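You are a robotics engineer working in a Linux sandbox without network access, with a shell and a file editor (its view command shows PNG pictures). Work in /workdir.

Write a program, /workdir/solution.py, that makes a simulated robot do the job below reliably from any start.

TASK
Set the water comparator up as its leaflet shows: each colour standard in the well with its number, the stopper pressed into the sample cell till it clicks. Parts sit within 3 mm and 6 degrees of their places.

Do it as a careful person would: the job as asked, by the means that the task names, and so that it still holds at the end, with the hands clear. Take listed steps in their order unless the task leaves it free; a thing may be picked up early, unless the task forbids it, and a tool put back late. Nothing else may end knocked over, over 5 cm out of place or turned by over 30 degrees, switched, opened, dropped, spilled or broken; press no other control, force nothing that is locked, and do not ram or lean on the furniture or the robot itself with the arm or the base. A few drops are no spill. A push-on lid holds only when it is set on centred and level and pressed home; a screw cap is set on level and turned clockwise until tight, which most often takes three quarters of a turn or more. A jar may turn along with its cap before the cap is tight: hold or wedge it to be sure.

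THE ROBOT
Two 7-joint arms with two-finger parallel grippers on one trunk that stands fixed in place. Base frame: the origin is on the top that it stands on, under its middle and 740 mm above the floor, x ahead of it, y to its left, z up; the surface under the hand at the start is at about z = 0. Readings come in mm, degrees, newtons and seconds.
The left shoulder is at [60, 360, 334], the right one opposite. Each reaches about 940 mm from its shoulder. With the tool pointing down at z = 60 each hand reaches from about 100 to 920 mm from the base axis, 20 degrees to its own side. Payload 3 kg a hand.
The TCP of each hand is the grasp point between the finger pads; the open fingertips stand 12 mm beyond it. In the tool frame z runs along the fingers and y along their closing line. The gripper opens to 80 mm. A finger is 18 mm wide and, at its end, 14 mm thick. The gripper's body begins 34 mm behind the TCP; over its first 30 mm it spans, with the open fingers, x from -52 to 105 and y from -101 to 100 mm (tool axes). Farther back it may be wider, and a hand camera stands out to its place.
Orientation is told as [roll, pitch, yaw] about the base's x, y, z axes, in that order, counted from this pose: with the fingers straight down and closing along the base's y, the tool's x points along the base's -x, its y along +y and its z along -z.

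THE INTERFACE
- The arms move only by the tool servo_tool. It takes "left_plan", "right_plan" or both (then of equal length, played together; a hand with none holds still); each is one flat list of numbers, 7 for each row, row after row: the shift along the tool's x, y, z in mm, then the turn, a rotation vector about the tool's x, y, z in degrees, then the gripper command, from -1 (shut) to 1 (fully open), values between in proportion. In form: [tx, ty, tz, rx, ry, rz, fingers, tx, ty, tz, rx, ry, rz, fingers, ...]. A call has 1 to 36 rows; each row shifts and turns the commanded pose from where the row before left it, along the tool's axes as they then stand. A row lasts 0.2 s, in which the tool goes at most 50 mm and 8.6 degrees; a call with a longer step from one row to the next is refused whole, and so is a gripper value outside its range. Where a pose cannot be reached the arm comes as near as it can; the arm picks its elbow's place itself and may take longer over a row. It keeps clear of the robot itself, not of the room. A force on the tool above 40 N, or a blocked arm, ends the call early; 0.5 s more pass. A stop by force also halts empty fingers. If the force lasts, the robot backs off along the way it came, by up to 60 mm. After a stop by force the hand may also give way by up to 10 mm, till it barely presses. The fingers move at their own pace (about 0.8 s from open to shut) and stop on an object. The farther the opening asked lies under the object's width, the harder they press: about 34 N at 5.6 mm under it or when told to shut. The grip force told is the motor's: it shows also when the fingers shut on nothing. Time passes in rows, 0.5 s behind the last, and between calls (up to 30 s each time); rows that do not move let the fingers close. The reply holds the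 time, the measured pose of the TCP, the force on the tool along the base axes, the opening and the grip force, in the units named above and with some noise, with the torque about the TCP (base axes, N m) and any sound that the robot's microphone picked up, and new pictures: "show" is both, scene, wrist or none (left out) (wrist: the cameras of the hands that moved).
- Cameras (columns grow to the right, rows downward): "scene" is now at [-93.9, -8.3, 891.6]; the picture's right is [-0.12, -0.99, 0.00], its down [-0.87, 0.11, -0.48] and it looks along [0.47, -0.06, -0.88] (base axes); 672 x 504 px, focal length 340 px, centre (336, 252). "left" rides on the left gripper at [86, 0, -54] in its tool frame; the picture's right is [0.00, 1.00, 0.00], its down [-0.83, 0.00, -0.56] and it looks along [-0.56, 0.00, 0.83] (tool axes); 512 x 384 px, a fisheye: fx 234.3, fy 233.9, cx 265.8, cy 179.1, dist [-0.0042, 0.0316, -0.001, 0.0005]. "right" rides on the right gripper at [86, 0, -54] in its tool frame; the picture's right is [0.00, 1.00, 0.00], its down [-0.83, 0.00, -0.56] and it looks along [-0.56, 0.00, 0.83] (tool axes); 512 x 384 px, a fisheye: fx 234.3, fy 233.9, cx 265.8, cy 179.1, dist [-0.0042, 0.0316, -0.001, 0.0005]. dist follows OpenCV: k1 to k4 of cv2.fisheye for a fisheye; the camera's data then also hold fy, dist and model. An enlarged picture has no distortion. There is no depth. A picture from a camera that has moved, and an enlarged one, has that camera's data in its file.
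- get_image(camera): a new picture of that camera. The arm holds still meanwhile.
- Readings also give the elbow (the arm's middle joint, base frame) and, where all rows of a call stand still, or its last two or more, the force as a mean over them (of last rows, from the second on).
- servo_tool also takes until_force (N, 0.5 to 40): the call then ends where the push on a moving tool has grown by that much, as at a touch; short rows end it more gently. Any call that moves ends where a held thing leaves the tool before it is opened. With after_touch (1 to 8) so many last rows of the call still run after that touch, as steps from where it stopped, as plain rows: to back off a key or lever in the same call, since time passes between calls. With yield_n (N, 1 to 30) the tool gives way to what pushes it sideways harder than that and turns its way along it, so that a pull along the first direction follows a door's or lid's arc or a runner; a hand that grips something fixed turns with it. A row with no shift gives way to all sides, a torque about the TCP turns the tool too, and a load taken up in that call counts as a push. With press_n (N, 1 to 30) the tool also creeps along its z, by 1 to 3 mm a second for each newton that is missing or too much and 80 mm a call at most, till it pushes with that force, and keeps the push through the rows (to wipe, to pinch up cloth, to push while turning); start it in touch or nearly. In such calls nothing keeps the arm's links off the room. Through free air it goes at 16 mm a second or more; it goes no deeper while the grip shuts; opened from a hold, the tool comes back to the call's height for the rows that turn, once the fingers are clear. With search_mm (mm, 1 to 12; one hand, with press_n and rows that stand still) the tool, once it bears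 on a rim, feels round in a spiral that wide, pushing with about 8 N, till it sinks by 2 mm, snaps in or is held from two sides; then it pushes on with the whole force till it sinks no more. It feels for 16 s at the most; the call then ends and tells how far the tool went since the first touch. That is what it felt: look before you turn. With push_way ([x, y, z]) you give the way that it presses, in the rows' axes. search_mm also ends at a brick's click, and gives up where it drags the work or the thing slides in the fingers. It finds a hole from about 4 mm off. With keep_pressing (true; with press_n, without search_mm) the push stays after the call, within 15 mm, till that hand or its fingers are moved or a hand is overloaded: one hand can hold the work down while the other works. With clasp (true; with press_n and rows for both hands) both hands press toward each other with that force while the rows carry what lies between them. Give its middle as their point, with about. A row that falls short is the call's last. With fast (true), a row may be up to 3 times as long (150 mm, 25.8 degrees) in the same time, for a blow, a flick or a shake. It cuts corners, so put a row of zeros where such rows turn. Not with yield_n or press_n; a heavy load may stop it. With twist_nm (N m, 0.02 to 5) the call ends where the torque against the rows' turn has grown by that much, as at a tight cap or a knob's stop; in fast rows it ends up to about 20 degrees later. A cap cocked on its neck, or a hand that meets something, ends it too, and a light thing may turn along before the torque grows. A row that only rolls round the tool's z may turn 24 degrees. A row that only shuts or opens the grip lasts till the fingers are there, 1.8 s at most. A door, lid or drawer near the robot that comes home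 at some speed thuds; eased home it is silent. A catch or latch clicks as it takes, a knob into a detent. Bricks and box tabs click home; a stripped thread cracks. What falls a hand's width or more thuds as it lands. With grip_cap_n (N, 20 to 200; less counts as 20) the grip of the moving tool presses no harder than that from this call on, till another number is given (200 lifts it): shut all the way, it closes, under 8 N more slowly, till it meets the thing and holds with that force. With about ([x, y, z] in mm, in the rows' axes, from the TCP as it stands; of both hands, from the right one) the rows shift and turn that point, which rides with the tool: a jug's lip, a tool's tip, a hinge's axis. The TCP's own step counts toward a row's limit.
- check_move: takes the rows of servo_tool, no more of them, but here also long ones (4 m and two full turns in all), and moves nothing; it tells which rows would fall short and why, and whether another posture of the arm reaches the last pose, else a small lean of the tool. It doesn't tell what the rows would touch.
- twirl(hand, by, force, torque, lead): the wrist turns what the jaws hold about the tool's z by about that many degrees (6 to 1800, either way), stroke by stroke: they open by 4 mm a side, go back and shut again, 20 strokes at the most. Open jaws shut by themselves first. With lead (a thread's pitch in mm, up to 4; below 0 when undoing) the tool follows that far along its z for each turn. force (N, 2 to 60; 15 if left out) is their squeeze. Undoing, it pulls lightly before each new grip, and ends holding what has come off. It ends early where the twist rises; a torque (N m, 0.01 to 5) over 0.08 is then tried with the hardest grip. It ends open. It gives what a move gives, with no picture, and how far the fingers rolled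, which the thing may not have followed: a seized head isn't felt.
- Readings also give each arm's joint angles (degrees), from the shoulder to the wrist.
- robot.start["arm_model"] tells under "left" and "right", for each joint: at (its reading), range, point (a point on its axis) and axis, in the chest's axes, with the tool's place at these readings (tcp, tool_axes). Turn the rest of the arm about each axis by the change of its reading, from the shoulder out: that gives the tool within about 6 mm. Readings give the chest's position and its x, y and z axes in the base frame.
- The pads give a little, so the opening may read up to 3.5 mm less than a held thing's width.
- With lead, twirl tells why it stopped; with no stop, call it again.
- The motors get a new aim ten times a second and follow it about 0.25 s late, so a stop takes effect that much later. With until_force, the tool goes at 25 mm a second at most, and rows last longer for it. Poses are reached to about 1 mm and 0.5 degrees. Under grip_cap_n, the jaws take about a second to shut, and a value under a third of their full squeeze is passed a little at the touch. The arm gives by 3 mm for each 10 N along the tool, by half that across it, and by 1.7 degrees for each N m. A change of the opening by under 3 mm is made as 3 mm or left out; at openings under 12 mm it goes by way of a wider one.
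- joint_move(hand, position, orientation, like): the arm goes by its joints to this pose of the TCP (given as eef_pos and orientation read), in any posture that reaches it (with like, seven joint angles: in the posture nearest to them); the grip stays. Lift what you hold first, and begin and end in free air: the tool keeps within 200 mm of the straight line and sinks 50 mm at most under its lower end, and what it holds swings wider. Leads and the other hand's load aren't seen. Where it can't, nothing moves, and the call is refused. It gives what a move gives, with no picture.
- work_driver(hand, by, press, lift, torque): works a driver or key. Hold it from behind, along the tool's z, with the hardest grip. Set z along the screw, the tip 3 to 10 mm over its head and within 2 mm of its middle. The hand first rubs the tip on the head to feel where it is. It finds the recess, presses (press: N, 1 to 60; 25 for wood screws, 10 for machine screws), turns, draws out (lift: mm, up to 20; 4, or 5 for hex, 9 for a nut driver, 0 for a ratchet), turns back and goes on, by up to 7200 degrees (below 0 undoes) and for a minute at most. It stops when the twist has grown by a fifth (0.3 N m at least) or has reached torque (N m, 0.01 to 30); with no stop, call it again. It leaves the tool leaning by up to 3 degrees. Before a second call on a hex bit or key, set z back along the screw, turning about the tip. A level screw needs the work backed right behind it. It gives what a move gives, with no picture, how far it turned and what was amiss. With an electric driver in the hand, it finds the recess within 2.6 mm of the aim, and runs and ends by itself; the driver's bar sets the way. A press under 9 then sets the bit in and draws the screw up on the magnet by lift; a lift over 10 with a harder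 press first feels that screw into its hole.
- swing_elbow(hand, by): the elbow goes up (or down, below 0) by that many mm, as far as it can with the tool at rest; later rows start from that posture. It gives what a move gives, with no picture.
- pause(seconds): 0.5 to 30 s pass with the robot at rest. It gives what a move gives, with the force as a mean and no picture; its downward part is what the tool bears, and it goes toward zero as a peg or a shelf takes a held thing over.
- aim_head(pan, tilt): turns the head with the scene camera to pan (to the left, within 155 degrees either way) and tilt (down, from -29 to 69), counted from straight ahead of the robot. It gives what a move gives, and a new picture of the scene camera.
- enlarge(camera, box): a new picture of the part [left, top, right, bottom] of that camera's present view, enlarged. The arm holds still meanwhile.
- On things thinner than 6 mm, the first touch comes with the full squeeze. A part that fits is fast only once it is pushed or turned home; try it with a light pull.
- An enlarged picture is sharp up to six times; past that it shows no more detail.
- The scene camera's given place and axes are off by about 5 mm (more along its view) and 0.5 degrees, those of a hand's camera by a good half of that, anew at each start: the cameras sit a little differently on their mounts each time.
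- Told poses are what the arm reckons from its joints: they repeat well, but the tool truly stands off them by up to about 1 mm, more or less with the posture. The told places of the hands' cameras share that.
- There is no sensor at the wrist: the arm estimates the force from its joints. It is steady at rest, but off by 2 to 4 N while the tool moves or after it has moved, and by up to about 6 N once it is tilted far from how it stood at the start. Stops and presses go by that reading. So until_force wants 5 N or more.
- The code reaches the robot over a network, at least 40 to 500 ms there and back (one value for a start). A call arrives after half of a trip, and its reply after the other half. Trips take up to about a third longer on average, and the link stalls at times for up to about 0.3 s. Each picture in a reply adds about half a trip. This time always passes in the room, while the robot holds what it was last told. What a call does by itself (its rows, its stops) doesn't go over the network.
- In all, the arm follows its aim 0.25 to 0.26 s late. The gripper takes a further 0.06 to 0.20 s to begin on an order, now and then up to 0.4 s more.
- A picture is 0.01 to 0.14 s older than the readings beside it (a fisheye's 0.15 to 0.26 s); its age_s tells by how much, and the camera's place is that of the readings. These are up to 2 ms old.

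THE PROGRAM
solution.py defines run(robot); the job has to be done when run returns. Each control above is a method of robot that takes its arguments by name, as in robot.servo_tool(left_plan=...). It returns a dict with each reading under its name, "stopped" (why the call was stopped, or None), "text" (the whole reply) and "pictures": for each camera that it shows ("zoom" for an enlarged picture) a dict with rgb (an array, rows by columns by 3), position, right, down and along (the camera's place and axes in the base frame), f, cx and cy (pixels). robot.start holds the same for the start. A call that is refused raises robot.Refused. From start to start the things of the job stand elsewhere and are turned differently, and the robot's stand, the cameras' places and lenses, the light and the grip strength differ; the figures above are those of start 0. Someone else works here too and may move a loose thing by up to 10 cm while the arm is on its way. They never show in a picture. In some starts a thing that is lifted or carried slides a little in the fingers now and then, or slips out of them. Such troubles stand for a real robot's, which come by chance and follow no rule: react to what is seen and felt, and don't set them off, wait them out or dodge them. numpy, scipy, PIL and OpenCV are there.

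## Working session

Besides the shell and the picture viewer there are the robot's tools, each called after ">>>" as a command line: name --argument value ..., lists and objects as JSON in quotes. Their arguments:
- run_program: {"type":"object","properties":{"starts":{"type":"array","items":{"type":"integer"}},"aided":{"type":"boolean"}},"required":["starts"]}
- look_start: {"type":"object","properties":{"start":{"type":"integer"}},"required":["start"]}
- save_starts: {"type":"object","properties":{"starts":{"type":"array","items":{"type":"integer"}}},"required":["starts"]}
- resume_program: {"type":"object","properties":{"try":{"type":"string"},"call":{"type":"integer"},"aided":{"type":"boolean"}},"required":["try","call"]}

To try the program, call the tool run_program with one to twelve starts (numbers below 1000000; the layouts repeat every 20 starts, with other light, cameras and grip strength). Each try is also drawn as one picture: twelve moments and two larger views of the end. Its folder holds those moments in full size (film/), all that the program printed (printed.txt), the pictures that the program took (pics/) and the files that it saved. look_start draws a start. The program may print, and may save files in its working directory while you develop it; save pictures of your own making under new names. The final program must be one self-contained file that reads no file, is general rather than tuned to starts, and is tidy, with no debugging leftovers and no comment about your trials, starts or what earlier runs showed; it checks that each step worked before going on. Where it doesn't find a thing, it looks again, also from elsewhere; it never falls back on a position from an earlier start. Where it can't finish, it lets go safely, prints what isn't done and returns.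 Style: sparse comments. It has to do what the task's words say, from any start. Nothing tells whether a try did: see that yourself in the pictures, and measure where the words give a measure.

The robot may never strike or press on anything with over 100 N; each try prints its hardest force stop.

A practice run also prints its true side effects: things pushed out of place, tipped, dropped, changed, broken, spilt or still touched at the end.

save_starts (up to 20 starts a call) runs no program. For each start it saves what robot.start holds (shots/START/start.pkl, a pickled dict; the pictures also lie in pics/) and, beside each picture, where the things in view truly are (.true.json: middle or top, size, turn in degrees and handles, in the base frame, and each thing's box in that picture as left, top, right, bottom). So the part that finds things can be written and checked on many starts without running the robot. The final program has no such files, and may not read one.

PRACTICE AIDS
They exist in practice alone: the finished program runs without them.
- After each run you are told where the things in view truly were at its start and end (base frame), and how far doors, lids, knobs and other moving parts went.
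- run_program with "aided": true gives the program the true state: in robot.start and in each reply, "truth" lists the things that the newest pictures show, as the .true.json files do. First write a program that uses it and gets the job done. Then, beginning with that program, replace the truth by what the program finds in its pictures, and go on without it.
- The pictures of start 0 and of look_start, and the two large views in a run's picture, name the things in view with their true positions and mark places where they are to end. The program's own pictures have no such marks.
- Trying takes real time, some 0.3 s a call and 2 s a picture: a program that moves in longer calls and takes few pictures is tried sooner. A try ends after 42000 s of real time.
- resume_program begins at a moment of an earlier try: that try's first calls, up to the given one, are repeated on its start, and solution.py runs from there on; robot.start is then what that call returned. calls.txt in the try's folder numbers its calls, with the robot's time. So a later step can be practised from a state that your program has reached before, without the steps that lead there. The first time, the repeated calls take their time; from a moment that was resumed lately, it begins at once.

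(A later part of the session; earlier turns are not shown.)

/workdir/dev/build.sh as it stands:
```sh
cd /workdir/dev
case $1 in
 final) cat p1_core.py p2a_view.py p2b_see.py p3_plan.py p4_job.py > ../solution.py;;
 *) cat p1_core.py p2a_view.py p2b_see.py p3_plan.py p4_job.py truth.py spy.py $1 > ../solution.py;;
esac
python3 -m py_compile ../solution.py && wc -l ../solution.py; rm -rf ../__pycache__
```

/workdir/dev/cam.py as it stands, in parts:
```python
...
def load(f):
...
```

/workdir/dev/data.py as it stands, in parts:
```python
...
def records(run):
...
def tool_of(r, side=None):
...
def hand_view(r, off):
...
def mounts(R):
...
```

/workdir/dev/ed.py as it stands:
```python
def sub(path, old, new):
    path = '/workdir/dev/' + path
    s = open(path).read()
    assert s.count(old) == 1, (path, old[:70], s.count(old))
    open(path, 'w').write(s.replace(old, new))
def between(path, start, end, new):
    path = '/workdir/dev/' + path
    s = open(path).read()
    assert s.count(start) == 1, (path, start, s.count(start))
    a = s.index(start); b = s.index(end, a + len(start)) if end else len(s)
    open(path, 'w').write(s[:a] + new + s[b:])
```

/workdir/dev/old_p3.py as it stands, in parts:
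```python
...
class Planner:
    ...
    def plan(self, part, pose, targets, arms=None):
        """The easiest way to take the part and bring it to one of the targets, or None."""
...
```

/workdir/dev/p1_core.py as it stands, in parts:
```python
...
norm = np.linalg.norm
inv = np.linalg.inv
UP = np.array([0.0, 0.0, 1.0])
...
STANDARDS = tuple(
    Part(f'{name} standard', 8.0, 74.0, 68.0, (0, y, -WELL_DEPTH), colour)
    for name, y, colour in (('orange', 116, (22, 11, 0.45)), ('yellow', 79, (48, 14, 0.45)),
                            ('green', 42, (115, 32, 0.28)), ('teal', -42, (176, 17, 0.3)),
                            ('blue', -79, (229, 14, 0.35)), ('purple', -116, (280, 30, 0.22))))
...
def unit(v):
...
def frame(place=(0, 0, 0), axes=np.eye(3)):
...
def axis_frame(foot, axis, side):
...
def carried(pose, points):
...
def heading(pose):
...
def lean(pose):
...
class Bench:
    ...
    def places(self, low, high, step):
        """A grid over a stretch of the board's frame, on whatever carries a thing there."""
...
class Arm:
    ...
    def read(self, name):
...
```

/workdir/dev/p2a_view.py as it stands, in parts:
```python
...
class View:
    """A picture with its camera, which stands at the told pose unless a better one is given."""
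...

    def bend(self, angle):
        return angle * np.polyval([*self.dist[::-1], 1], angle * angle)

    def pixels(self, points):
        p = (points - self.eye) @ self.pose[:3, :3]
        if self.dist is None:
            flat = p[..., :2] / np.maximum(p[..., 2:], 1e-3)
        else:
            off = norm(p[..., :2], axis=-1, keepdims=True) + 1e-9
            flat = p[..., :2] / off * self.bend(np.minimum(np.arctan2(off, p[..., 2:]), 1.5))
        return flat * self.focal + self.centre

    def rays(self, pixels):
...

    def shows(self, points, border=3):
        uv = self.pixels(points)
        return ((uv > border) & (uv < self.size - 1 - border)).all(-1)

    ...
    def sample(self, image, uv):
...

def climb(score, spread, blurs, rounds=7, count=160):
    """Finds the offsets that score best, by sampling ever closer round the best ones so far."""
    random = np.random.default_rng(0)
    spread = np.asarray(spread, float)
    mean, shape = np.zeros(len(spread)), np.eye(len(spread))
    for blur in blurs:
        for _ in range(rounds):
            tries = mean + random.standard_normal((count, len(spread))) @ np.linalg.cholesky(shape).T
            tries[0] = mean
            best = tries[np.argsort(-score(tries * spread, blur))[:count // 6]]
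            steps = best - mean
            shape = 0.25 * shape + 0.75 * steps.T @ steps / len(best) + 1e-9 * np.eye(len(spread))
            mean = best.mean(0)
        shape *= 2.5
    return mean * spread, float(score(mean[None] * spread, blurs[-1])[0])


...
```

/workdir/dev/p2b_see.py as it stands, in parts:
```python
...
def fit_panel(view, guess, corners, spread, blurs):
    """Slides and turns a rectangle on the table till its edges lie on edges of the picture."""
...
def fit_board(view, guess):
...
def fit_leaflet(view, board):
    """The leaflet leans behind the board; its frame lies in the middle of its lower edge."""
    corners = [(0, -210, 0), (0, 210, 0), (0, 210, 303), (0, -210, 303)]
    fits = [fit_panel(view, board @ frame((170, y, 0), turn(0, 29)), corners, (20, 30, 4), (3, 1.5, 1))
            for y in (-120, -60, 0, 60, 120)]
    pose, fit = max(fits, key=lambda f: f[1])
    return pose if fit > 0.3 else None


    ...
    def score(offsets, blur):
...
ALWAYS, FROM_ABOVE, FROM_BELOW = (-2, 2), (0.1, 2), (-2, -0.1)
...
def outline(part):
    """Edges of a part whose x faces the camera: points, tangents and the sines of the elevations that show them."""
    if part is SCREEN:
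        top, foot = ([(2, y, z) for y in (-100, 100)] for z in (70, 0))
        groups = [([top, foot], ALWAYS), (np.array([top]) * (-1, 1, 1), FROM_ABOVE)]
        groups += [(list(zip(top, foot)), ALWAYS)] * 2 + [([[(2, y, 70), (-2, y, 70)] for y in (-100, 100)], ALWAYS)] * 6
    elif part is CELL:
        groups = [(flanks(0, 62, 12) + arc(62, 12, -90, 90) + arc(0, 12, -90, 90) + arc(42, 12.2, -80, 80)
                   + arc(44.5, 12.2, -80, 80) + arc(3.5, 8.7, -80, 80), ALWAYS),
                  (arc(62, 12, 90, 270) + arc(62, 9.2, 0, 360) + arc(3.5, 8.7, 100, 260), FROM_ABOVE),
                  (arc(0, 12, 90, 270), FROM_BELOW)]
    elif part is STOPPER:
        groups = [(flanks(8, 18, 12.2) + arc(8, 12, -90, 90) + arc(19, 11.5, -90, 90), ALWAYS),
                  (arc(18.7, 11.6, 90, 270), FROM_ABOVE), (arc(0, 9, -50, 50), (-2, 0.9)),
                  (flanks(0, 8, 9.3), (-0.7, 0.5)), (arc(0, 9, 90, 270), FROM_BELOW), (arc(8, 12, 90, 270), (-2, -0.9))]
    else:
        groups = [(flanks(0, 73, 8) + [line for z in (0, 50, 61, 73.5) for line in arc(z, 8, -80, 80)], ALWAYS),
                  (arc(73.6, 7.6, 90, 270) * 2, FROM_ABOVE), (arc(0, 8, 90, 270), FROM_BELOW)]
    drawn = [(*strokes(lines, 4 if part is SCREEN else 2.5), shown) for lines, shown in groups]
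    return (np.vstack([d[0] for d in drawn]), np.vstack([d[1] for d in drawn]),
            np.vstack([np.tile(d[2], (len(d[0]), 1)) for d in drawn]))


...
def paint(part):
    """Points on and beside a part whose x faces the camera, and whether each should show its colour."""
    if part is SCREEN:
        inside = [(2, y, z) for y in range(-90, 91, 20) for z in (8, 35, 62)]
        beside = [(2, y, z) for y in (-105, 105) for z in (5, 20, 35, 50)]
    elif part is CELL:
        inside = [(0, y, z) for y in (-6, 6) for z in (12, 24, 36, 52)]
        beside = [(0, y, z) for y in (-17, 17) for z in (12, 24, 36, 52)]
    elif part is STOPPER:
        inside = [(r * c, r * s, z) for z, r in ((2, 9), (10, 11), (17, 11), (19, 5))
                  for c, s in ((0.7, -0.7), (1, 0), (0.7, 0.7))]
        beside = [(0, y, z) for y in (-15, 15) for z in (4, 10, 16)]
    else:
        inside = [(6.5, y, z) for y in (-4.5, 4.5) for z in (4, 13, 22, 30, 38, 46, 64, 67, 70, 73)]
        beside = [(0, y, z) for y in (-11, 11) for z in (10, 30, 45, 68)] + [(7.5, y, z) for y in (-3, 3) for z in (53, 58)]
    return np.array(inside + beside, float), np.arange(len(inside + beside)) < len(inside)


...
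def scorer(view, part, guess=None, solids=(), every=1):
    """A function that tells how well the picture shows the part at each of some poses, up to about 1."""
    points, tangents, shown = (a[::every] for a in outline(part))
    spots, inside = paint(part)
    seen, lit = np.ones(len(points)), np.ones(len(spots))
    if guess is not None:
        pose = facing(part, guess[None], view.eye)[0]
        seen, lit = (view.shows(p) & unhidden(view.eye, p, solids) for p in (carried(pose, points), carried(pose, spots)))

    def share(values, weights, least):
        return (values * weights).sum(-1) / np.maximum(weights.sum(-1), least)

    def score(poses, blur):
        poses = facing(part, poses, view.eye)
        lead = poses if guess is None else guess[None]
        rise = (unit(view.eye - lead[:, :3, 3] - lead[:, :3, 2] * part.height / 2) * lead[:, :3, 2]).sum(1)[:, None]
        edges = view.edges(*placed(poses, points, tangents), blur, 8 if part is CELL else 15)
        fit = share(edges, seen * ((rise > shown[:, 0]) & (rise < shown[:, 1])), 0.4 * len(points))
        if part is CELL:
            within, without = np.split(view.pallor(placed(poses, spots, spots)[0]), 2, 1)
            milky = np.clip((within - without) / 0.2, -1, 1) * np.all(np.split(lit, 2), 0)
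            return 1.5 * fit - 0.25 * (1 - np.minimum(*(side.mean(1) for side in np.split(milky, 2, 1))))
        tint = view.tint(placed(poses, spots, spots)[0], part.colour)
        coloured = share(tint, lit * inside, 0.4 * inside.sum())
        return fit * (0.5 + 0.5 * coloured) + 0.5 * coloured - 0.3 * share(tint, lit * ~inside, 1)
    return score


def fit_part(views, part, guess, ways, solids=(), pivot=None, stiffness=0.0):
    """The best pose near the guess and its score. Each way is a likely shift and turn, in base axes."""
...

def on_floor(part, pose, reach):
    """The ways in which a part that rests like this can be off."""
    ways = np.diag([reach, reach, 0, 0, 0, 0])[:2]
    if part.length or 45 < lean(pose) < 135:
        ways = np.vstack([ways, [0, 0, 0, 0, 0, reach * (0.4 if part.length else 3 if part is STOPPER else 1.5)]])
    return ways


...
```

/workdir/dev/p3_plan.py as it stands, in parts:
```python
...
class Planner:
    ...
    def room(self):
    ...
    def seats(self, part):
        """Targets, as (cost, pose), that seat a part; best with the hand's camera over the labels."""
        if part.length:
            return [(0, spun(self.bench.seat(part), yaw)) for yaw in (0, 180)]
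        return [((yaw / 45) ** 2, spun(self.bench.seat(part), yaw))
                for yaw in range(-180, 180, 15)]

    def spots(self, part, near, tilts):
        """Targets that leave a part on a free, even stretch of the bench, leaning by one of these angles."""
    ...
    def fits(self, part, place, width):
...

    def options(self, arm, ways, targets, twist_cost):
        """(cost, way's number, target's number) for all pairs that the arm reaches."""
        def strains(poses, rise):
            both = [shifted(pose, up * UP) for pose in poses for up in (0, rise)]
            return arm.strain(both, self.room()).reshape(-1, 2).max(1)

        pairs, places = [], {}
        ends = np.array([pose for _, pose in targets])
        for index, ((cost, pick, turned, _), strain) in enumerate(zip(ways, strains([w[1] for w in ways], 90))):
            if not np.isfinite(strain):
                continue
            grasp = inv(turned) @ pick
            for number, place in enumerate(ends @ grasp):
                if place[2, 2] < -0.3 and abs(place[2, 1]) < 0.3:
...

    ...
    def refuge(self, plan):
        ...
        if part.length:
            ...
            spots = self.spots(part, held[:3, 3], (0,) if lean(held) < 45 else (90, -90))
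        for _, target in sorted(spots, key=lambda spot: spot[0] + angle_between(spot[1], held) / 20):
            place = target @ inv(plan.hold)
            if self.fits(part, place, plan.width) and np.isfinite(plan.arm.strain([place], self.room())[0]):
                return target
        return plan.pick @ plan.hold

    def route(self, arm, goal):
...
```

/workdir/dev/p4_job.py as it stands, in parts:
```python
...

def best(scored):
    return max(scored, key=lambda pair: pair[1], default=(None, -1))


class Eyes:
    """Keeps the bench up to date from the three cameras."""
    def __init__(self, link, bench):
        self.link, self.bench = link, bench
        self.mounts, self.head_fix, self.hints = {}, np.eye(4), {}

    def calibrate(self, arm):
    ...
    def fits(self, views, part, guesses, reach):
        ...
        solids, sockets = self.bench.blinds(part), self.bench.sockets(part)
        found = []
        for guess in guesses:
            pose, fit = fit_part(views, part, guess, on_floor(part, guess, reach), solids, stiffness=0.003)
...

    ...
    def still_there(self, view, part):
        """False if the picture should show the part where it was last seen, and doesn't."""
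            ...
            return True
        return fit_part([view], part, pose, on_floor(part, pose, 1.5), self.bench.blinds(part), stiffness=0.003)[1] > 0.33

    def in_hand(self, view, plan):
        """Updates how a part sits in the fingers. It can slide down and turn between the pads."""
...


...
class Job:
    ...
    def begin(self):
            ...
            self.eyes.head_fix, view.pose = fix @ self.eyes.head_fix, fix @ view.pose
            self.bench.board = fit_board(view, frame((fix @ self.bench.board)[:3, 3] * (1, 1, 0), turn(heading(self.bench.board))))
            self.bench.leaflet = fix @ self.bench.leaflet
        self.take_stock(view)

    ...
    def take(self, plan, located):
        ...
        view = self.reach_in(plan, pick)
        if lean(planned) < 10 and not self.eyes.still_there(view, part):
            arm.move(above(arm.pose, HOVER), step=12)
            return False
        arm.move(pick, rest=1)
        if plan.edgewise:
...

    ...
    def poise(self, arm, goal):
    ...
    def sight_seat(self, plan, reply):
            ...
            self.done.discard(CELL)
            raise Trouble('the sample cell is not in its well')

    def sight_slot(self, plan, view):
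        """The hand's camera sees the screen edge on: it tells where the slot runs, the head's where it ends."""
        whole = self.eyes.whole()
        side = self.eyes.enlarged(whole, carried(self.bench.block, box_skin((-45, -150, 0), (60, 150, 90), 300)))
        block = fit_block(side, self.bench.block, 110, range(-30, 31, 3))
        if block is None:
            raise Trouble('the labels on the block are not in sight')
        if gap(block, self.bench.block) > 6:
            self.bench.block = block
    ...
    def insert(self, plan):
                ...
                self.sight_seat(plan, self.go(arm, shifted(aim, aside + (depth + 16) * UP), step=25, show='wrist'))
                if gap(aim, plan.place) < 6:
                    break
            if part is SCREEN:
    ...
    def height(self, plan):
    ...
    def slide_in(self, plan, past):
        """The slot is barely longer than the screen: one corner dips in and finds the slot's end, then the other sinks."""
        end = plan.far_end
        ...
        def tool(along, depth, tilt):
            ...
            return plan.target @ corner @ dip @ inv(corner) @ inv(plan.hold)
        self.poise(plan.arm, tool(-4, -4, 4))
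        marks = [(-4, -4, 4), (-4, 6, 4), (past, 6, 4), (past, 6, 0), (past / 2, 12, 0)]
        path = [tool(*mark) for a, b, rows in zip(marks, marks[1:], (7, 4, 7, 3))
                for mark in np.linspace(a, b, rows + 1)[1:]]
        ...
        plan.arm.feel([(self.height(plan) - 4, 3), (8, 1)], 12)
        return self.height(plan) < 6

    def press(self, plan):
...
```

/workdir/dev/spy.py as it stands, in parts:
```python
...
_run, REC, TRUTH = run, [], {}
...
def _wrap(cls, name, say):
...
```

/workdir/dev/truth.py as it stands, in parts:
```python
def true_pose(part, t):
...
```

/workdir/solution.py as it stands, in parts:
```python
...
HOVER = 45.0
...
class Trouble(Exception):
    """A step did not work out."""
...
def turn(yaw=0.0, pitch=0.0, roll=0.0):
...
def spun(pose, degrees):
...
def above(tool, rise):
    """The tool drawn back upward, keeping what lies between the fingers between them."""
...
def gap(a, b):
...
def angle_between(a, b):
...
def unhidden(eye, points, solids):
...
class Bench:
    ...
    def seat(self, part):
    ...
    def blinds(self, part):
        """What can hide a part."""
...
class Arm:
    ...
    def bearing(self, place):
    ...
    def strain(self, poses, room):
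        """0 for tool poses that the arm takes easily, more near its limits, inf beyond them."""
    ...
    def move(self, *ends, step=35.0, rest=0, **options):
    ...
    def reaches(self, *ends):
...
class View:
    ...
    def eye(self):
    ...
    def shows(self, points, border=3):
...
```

View /workdir/pics/a.png

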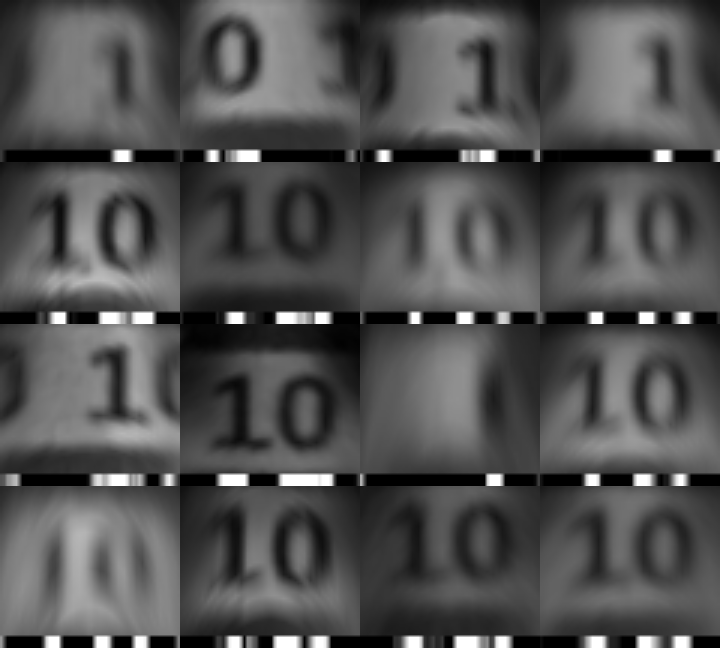

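```bash
cd /workdir; cat > dev/t41.py <<'E'
exec(open('/workdir/dev/data.py').read())
C=pickle.load(open('/workdir/pics/held.pkl','rb'))
cache={}
out=[]
for c in C:
    if c['run'] not in cache: R=records(c['run']); cache={c['run']:(R,mounts(R))}
    R,M=cache[c['run']]; part=next(p for p in STANDARDS if p.name==c['part'])
    for i in range(c['i']-1,c['i']-5,-1):
        r=R[i]
        if r['cam'] not in('left','right') or r['now'][r['cam']+'_grip_width']<20 or part.name not in r['truth']: continue
        P=true_pose(part,r['truth'][part.name])
        if norm(carried(inv(tool_of(r)),carried(P,(0,0,68))))<8 and lean(P)<5:
            c['pre']=[]
            for j in (i,i-1):
                v=hand_view(R[j],M[r['cam']]); g=frame(P[:3,3]+(0.5,0.5,0))
                Q,f=fit_part([v],part,g,on_floor(part,g,1.5),stiffness=0.003)
                c['pre'].append((R[j]['pic'],v.pose,Q))
            c['yaw0']=r['truth'][part.name]['yaw']+90; out.append(c); break
pickle.dump(out,open('/workdir/pics/held2.pkl','wb')); print(len(out))
E
time python3 dev/t41.py
cat > dev/t42.py <<'E'
exec(open('/workdir/dev/data.py').read())
C=pickle.load(open('/workdir/pics/held2.pkl','rb'))
def band(view, pose, mode, dbg=None):
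    pose=axis_frame(pose[:3,3],pose[:3,2],np.array([0,1.,0]))
    toward = carried(inv(pose), view.eye)
    first = round(np.degrees(np.arctan2(toward[1], toward[0])) / 2) - 30
    a = np.radians(2 * (first + np.arange(60)))
    wall = np.stack(np.broadcast_arrays(8 * np.cos(a), 8 * np.sin(a), np.arange(48, 63, 0.3)[:, None]), -1)
    grey = view.sample(view.rgb, view.pixels(carried(pose, wall))).min(2).astype(np.float32)
    paper = cv2.morphologyEx(grey, cv2.MORPH_CLOSE, np.ones((1, 13)))
    dark = ((paper - grey) / (paper + 15))
    p = dark[10:-10].mean(0) if mode==0 else dark[10:-10].max(0) if mode==1 else np.sqrt((dark[10:-10]**2).mean(0))
    if dbg is not None: dbg.append(grey[::-1])
    return np.roll(unit(p-p.mean()),first)
for which in (0,1):
  for mode in (0,1,2):
    out=[];dbg=[]
    for c in C:
        pic,pose,Q=c['pre'][which]
        a=band(View(pic,pose),Q,mode,dbg); b=band(View(c['pic'],c['pose']),c['held'],mode,dbg)
        ks=np.arange(-30,30); s=np.array([np.roll(a,k)@b for k in ks])
        m=2*ks[s.argmax()]; true=(c['yaw']-c['yaw0']+60)%120-60
        out.append(((m-true+60)%120-60,true,s.max(),s.max()-s[30],heading(c['tool']),np.degrees(np.arccos(-c['tool'][2,2]))))
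    out=np.array(out)
    print(which,mode,'err mean %.1f sd %.1f'%(out[:,0].mean(),out[:,0].std()), 'n>3',(abs(out[:,0])>3.01).sum(),'n>5',(abs(out[:,0])>5).sum(),'n>7',(abs(out[:,0])>7).sum(),'corr pct',np.percentile(out[:,2],[0,5,25,50]))
    if (which,mode)==(0,2): keep=out,dbg
out,dbg=keep
idx=np.argsort(-abs(out[:,0]))[:12]
for i in idx: print(C[i]['run'],C[i]['i'],C[i]['part'],out[i])
print(out[abs(out[:,1])>5])
ims=[cv2.resize(np.hstack(dbg[2*i:2*i+2]).astype(np.uint8),None,fx=2.5,fy=2.5) for i in idx]
cv2.imwrite('/workdir/pics/a.png',np.vstack([np.hstack(ims[i:i+3]) for i in range(0,12,3)]))
E
python3 dev/t42.py
```

```text
278
0 0 err mean -0.1 sd 1.8 n>3 18 n>5 2 n>7 0 corr pct [0.64 0.87 0.93 0.95]
0 1 err mean -0.0 sd 1.8 n>3 18 n>5 3 n>7 0 corr pct [0.82 0.91 0.95 0.96]
0 2 err mean -0.1 sd 1.8 n>3 18 n>5 2 n>7 0 corr pct [0.74 0.91 0.95 0.96]
1 0 err mean 0.0 sd 3.0 n>3 42 n>5 16 n>7 2 corr pct [0.52 0.85 0.92 0.94]
1 1 err mean 0.2 sd 2.3 n>3 32 n>5 12 n>7 3 corr pct [0.67 0.87 0.92 0.95]
1 2 err mean 0.0 sd 2.3 n>3 33 n>5 12 n>7 2 corr pct [0.57 0.88 0.94 0.95]
021_start133 142 teal standard [-6.   -8.    0.95  1.   -0.5   0.4 ]
016_start33 63 purple standard [  6.     0.     0.92   0.43 -15.4   12.  ]
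018_start41 31 teal standard [ 4.    0.    0.96  0.25 -0.3   0.  ]
022_start217 31 teal standard [ 4.    0.    0.98  0.12  0.04 11.9 ]
021_start122 92 yellow standard [-4.    6.    0.97  0.07  0.05  4.34]
020_start117 31 teal standard [ 4.    0.    0.98  0.13  0.04 12.  ]
020_start117 27 green standard [-4.    0.    0.97  0.08 -0.    0.2 ]
022_start217 35 blue standard [-4.    0.    0.92  0.19 45.02 12.1 ]
021_start122 101 teal standard [4.   0.   0.97 0.11 0.2  0.28]
021_start122 93 yellow standard [-4.    8.    0.97  0.13 -0.38  4.4 ]
016_start33 51 green standard [-4.    0.    0.94  0.05 -0.1   0.28]
022_start201 31 teal standard [4.   0.   0.97 0.13 0.2  0.1 ]
[[ -3.    17.     0.93   0.55  -0.1    0.28]
 [  1.   -15.     0.95   0.89  -0.     0.  ]
 [  1.    15.     0.97   1.18   0.9    0.28]
 [  0.    10.     0.96   0.88  -0.08  12.2 ]
 [  3.   -15.     0.94   0.95  -0.24  11.9 ]
 [ -4.     6.     0.97   0.07   0.05   4.34]
 [ -4.     8.     0.97   0.13  -0.38   4.4 ]
 [ -1.     9.     0.98   0.56  -0.4    0.  ]
 [ -6.    -8.     0.95   1.    -0.5    0.4 ]
 [ -3.    17.     0.94   0.5   -0.     0.1 ]
 [  0.    12.     0.96   0.75   0.4    0.2 ]
 [ -1.    15.     0.95   0.87   0.26  12.  ]
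 [ -1.   -21.     0.94   0.97  -0.3    0.3 ]
 [  2.    -8.     0.98   0.31  -0.3    0.32]
 [  2.   -12.     0.97   0.79  -0.1    0.2 ]]
real	1m46.543s
user	1m37.864s
sys	0m3.393s
```

```bash
cd /workdir; mkdir -p dev/v2; cp dev/p*.py dev/v2/; cat > dev/e9.py <<'E'
exec(open('/workdir/dev/ed.py').read())
sub('p2b_see.py', '''def on_floor(part, pose, reach):''', '''def band_ink(view, pose):
    """The ink on an upright standard's band, for every second degree of bearing. Its number recurs after 120."""
    pose = axis_frame(pose[:3, 3], pose[:3, 2], np.array([0.0, 1.0, 0.0]))
    x, y, _ = carried(inv(pose), view.eye)
    first = round(np.degrees(np.arctan2(y, x)) / 2) - 30
    a, z = np.meshgrid(np.radians(2 * (first + np.arange(60))), np.arange(51, 60, 0.3))
    wall = carried(pose, np.stack([8 * np.cos(a), 8 * np.sin(a), z], -1))
    grey = view.sample(view.rgb, view.pixels(wall)).min(2).astype(np.float32)
    paper = cv2.morphologyEx(grey, cv2.MORPH_CLOSE, np.ones((1, 13)))
    dark = norm((paper - grey) / (paper + 15), axis=0)
    return np.roll(unit(dark - dark.mean()), first)


def on_floor(part, pose, reach):''')
sub('p3_plan.py', '''    def options(self, arm, ways''', '''    def allows(self, plan, target):
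        place = target @ inv(plan.hold)
        return self.fits(plan.part, place, plan.width) and np.isfinite(plan.arm.strain([place], self.room())[0])

    def options(self, arm, ways''')
sub('p3_plan.py', '''        for _, target in sorted(spots, key=lambda spot: spot[0] + angle_between(spot[1], held) / 20):
            place = target @ inv(plan.hold)
            if self.fits(part, place, plan.width) and np.isfinite(plan.arm.strain([place], self.room())[0]):
                return target
        return plan.pick @ plan.hold
''', '''        spots.sort(key=lambda spot: spot[0] + angle_between(spot[1], held) / 20)
        return next((target for _, target in spots if self.allows(plan, target)), plan.pick @ plan.hold)
''')
sub('p3_plan.py', '''        return [((yaw / 45) ** 2, spun(self.bench.seat(part), yaw))
                for yaw in range(-180, 180, 15)]''', '''        return [((yaw / 45) ** 2, spun(self.bench.seat(part), yaw)) for yaw in range(-180, 180, 15)]''')
sub('p4_job.py', '''        self.mounts, self.head_fix, self.hints = {}, np.eye(4), {}
''', '''        self.mounts, self.hints, self.bands, self.head_fix = {}, {}, {}, np.eye(4)
''')
sub('p4_job.py', '''    def in_hand(self, view, plan):''', '''    def note_band(self, view, part):
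        if part in STANDARDS and part not in self.bands:
            self.bands[part] = band_ink(view, self.fits([view], part, [self.bench.parts[part]], 1.5)[0][0])

    def number_turn(self, view, plan):
        """How far a held standard has turned about its axis since its band was noted."""
        now = band_ink(view, plan.arm.pose @ plan.hold)
        degrees, match = best((2 * k, np.roll(self.bands[plan.part], k) @ now) for k in range(-30, 30))
        return degrees if match > 0.7 else 0

    def in_hand(self, view, plan):''')
sub('p4_job.py', '''        if lean(planned) < 10 and not self.eyes.still_there(view, part):
            arm.move(above(arm.pose, HOVER), step=12)
            return False
''', '''        if lean(planned) < 10:
            if not self.eyes.still_there(view, part):
                arm.move(above(arm.pose, HOVER), step=12)
                return False
            self.eyes.note_band(view, part)
''')
sub('p4_job.py', '''            raise Trouble('the sample cell is not in its well')
''', '''            raise Trouble('the sample cell is not in its well')
        if part in self.eyes.bands:
            self.face_front(plan, self.eyes.number_turn(view, plan))

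    def face_front(self, plan, turned):
        """Makes up for a standard's turn in the fingers, if the hand has room for that."""
        target = spun(plan.target, -turned)
        if 4 < abs(turned) <= 30 and self.planner.allows(plan, target) and plan.arm.reaches(target @ inv(plan.hold)):
            plan.target = target
''')
sub('p4_job.py', '''                if gap(aim, plan.place) < 6:
''', '''                if gap(aim, plan.place) < 6 and angle_between(aim, plan.place) < 5:
''')
sub('p4_job.py', '''        self.poise(plan.arm, tool(-4, -4, 4))
        marks = [(-4, -4, 4), (-4, 6, 4), (past, 6, 4), (past, 6, 0), (past / 2, 12, 0)]
        path = [tool(*mark) for a, b, rows in zip(marks, marks[1:], (7, 4, 7, 3))''', '''        marks = [(-4, -10, 4), (-4, 6, 4), (past, 6, 4), (past, 6, 0), (past / 2, 12, 0)]
        self.poise(plan.arm, tool(*marks[0]))
        path = [tool(*mark) for a, b, rows in zip(marks, marks[1:], (11, 4, 7, 3))''')
sub('p4_job.py', '''        return self.height(plan) < 6
''', '''        return self.height(plan) < 9
''')
E
python3 dev/e9.py
cat >> dev/spy.py <<'E'
_wrap(Eyes, 'number_turn', lambda s, r, v, p: abs(r) > 2 and f"{r} true yaw {TRUTH.get(p.part.name, {}).get('yaw')}")
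E
sh dev/build.sh
sh dev/build.sh final; awk 'length>120{print FILENAME": "FNR": "length}' dev/p*.py; python3 -m pyflakes solution.py 2>&1 | head; sh dev/build.sh
```

```text
1893 ../solution.py
1801 ../solution.py
dev/p2b_see.py: 162: 121
dev/p2b_see.py: 195: 124
dev/p2b_see.py: 217: 122
dev/p4_job.py: 132: 122
dev/p4_job.py: 232: 131
dev/p4_job.py: 463: 123
python3.13: No module named pyflakes
1893 ../solution.py
```

```bash
cd /workdir; cat > dev/e10.py <<'E'
exec(open('/workdir/dev/ed.py').read())
sub('p2b_see.py', '''        groups += [(list(zip(top, foot)), ALWAYS)] * 2 + [([[(2, y, 70), (-2, y, 70)] for y in (-100, 100)], ALWAYS)] * 6
''', '''        tips = [[(2, y, 70), (-2, y, 70)] for y in (-100, 100)]
        groups += [(list(zip(top, foot)) * 2 + tips * 6, ALWAYS)]
''')
sub('p2b_see.py', '''        beside = [(0, y, z) for y in (-11, 11) for z in (10, 30, 45, 68)] + [(7.5, y, z) for y in (-3, 3) for z in (53, 58)]
''', '''        beside = [(0, y, z) for y in (-11, 11) for z in (10, 30, 45, 68)]
        beside += [(7.5, y, z) for y in (-3, 3) for z in (53, 58)]
''')
sub('p2b_see.py', '''        seen, lit = (view.shows(p) & unhidden(view.eye, p, solids) for p in (carried(pose, points), carried(pose, spots)))
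''', '''        seen, lit = (view.shows(p) & unhidden(view.eye, p, solids)
                     for p in (carried(pose, points), carried(pose, spots)))
''')
sub('p4_job.py', '''        return fit_part([view], part, pose, on_floor(part, pose, 1.5), self.bench.blinds(part), stiffness=0.003)[1] > 0.33
''', '''        _, fit = fit_part([view], part, pose, on_floor(part, pose, 1.5), self.bench.blinds(part), stiffness=0.003)
        return fit > 0.33
''')
sub('p4_job.py', '''            self.bench.board = fit_board(view, frame((fix @ self.bench.board)[:3, 3] * (1, 1, 0), turn(heading(self.bench.board))))
''', '''            centre = (fix @ self.bench.board)[:3, 3] * (1, 1, 0)
            self.bench.board = fit_board(view, frame(centre, turn(heading(self.bench.board))))
''')
sub('p4_job.py', '''"""The slot is barely longer than the screen: one corner dips in and finds the slot's end, then the other sinks."""''',
 '''"""The slot is barely longer than the screen: one corner dips in and finds its end, then the other sinks."""''')
E
python3 dev/e10.py; sh dev/build.sh final; awk 'length>120{print FILENAME": "FNR": "length}' dev/p*.py
cat > dev/lint.py <<'E'
import ast,re,collections
src=open('/workdir/solution.py').read(); T=ast.parse(src)
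uses=collections.Counter()
for n in ast.walk(T):
    if isinstance(n,ast.Name) and isinstance(n.ctx,ast.Load): uses[n.id]+=1
    if isinstance(n,ast.Attribute) and isinstance(n.ctx,ast.Load): uses[n.attr]+=1
for n in ast.walk(T):
    if isinstance(n,(ast.FunctionDef,ast.ClassDef)) and not uses[n.name] and not n.name.startswith('__'): print('unused def',n.name)
    if isinstance(n,ast.alias) and not uses[n.asname or n.name]: print('unused import',n.name)
    if isinstance(n,ast.Attribute) and isinstance(n.ctx,ast.Store) and not uses[n.attr]: print('unused attr',n.attr)
    if isinstance(n,ast.FunctionDef):
        loads={m.id for m in ast.walk(n) if isinstance(m,ast.Name) and isinstance(m.ctx,ast.Load)}
        for m in ast.walk(n):
            if isinstance(m,ast.Name) and isinstance(m.ctx,ast.Store) and m.id not in loads and m.id!='_': print('unused local',n.name,m.id)
        for a in n.args.args:
            if a.arg not in loads and a.arg!='self': print('unused arg',n.name,a.arg)
top={t.id for n in T.body if isinstance(n,ast.Assign) for x in n.targets for t in ast.walk(x) if isinstance(t,ast.Name)}|{n.name for n in T.body if isinstance(n,(ast.FunctionDef,ast.ClassDef))}
print('unused globals',[t for t in top if not uses[t]])
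for n in ast.walk(T):
    if isinstance(n,ast.FunctionDef):
        sh={m.id for m in ast.walk(n) if isinstance(m,ast.Name) and isinstance(m.ctx,ast.Store)}|{a.arg for a in n.args.args}
        if sh&top: print('shadows',n.name,sh&top)
print(re.findall(r'.*#.*',src))
E
python3 dev/lint.py
```

```text
1806 ../solution.py
unused def on_level
unused globals []
shadows climb {'best'}
shadows find_board {'best'}
shadows match_labels {'best'}
shadows spots {'best'}
['# ---------------------------------------------------------------- geometry', '# ---------------------------------------------------------------- arms', '# ---------------------------------------------------------------- pictures', '# ---------------------------------------------------------------- fixtures', "# Each label on the block: the middle of its ink, half its width and the ink's area.", '# ---------------------------------------------------------------- parts', '# ---------------------------------------------------------------- planning', '# ---------------------------------------------------------------- looking', "            # Seen edge on, the screen doesn't show where its ends are.", '# ---------------------------------------------------------------- the job', "            # The hand's camera sees it edge on, so the next survey is its check."]
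```

```bash
cd /workdir; grep -l Traceback runs/*/log.txt; grep -n 'rays\|on_level\|\.bend' dev/p*.py; grep -n '\bbest\b' dev/p2a_view.py dev/p2b_see.py dev/p3_plan.py
```

```text
runs/011_start3/log.txt
dev/p1_core.py:216:    rays = points[:, None] + unit(eye - points)[:, None] * steps[:, None]
dev/p1_core.py:219:        free &= distance(rays.reshape(-1, 3)).reshape(len(points), -1).min(1) > -0.5
dev/p2a_view.py:35:            flat = p[..., :2] / off * self.bend(np.minimum(np.arctan2(off, p[..., 2:]), 1.5))
dev/p2a_view.py:38:    def rays(self, pixels):
dev/p2a_view.py:42:            flat = flat / off * np.tan(np.interp(off, self.bend(angles), angles))
dev/p2a_view.py:45:    def on_level(self, pixels, height):
dev/p2a_view.py:46:        rays = self.rays(pixels)
dev/p2a_view.py:47:        return self.eye + rays * (height - self.eye[2]) / np.minimum(rays[..., 2:], -0.05)
dev/p2a_view.py:119:    """Finds the offsets that score best, by sampling ever closer round the best ones so far."""
dev/p2a_view.py:127:            best = tries[np.argsort(-score(tries * spread, blur))[:count // 6]]
dev/p2a_view.py:128:            steps = best - mean
dev/p2a_view.py:129:            shape = 0.25 * shape + 0.75 * steps.T @ steps / len(best) + 1e-9 * np.eye(len(spread))
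dev/p2a_view.py:130:            mean = best.mean(0)
dev/p2b_see.py:16:    best, found = 0.45 * model.size * model.var(), None
dev/p2b_see.py:21:        if fit > best:
dev/p2b_see.py:22:            best, found = fit, pose @ frame((5 * u - 300, 5 * v - 400, 0))
dev/p2b_see.py:89:    """The block's pose near the guess at which the row of labels fits best."""
dev/p2b_see.py:93:    best, found = -1, guess
dev/p2b_see.py:99:        if fit > best:
dev/p2b_see.py:100:            best, found = fit, pose @ frame((u - reach, v - reach, 0))
dev/p2b_see.py:242:    """The best pose near the guess and its score. Each way is a likely shift and turn, in base axes."""
dev/p3_plan.py:83:        """Targets, as (cost, pose), that seat a part; best with the hand's camera over the labels."""
dev/p3_plan.py:97:            best = costs.argmin()
dev/p3_plan.py:98:            if not np.isfinite(costs[best]):
dev/p3_plan.py:101:                cost, place = costs[best] + abs((tilt + 45) % 90 - 45) / 8, places[best] + 3 * UP
dev/p3_plan.py:103:            costs[norm(places - places[best], axis=1) < 110] = np.inf
```

```bash
cd /workdir; cat > dev/e11.py <<'E'
exec(open('/workdir/dev/ed.py').read())
between('p2a_view.py', '    def rays(self, pixels):', '    def shows(self', '')
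between('p2a_view.py', '    def bend(self, angle):', '    def pixels(self', '')
sub('p2a_view.py', '''            flat = p[..., :2] / off * self.bend(np.minimum(np.arctan2(off, p[..., 2:]), 1.5))
''', '''            angle = np.minimum(np.arctan2(off, p[..., 2:]), 1.5)
            flat = p[..., :2] / off * angle * np.polyval([*self.dist[::-1], 1], angle * angle)
''')
sub('p2a_view.py', '''            best = tries[np.argsort(-score(tries * spread, blur))[:count // 6]]
            steps = best - mean
            shape = 0.25 * shape + 0.75 * steps.T @ steps / len(best) + 1e-9 * np.eye(len(spread))
            mean = best.mean(0)
''', '''            kept = tries[np.argsort(-score(tries * spread, blur))[:count // 6]]
            steps = kept - mean
            shape = 0.25 * shape + 0.75 * steps.T @ steps / len(kept) + 1e-9 * np.eye(len(spread))
            mean = kept.mean(0)
''')
sub('p4_job.py', '''def best(scored):
    return max(scored, key=lambda pair: pair[1], default=(None, -1))


''', '')
sub('p2a_view.py', '''def climb(score''', '''def best(scored):
    return max(scored, key=lambda pair: pair[1], default=(None, -1))


def climb(score''')
sub('p2b_see.py', '''    best, found = 0.45 * model.size * model.var(), None
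''', '''    found = [(None, 0.45 * model.size * model.var())]
''')
sub('p2b_see.py', '''        if fit > best:
            best, found = fit, pose @ frame((5 * u - 300, 5 * v - 400, 0))
    return found
''', '''        found.append((pose @ frame((5 * u - 300, 5 * v - 400, 0)), fit))
    return best(found)[0]
''')
sub('p2b_see.py', '''    best, found = -1, guess
''', '''    found = []
''')
sub('p2b_see.py', '''        if fit > best:
            best, found = fit, pose @ frame((u - reach, v - reach, 0))
    return found
''', '''        found.append((pose @ frame((u - reach, v - reach, 0)), fit))
    return best(found)[0]
''')
sub('p2b_see.py', '''    fits = [fit_panel(view, board @ frame((170, y, 0), turn(0, 29)), corners, (20, 30, 4), (3, 1.5, 1))
            for y in (-120, -60, 0, 60, 120)]
    pose, fit = max(fits, key=lambda f: f[1])
''', '''    pose, fit = best(fit_panel(view, board @ frame((170, y, 0), turn(0, 29)), corners, (20, 30, 4), (3, 1.5, 1))
                     for y in (-120, -60, 0, 60, 120))
''')
sub('p3_plan.py', '''            best = costs.argmin()
            if not np.isfinite(costs[best]):
                break
            for tilt in tilts:
                cost, place = costs[best] + abs((tilt + 45) % 90 - 45) / 8, places[best] + 3 * UP
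''', '''            spot = costs.argmin()
            if not np.isfinite(costs[spot]):
                break
            for tilt in tilts:
                cost, place = costs[spot] + abs((tilt + 45) % 90 - 45) / 8, places[spot] + 3 * UP
''')
sub('p3_plan.py', 'places - places[best]', 'places - places[spot]')
E
python3 dev/e11.py; sh dev/build.sh final; python3 dev/lint.py | cut -c1-100; awk 'length>120{print FILENAME": "FNR": "length}' dev/p*.py; sh dev/build.sh
```

```text
1790 ../solution.py
unused globals []
['# ---------------------------------------------------------------- geometry', '# -----------------
1882 ../solution.py
```

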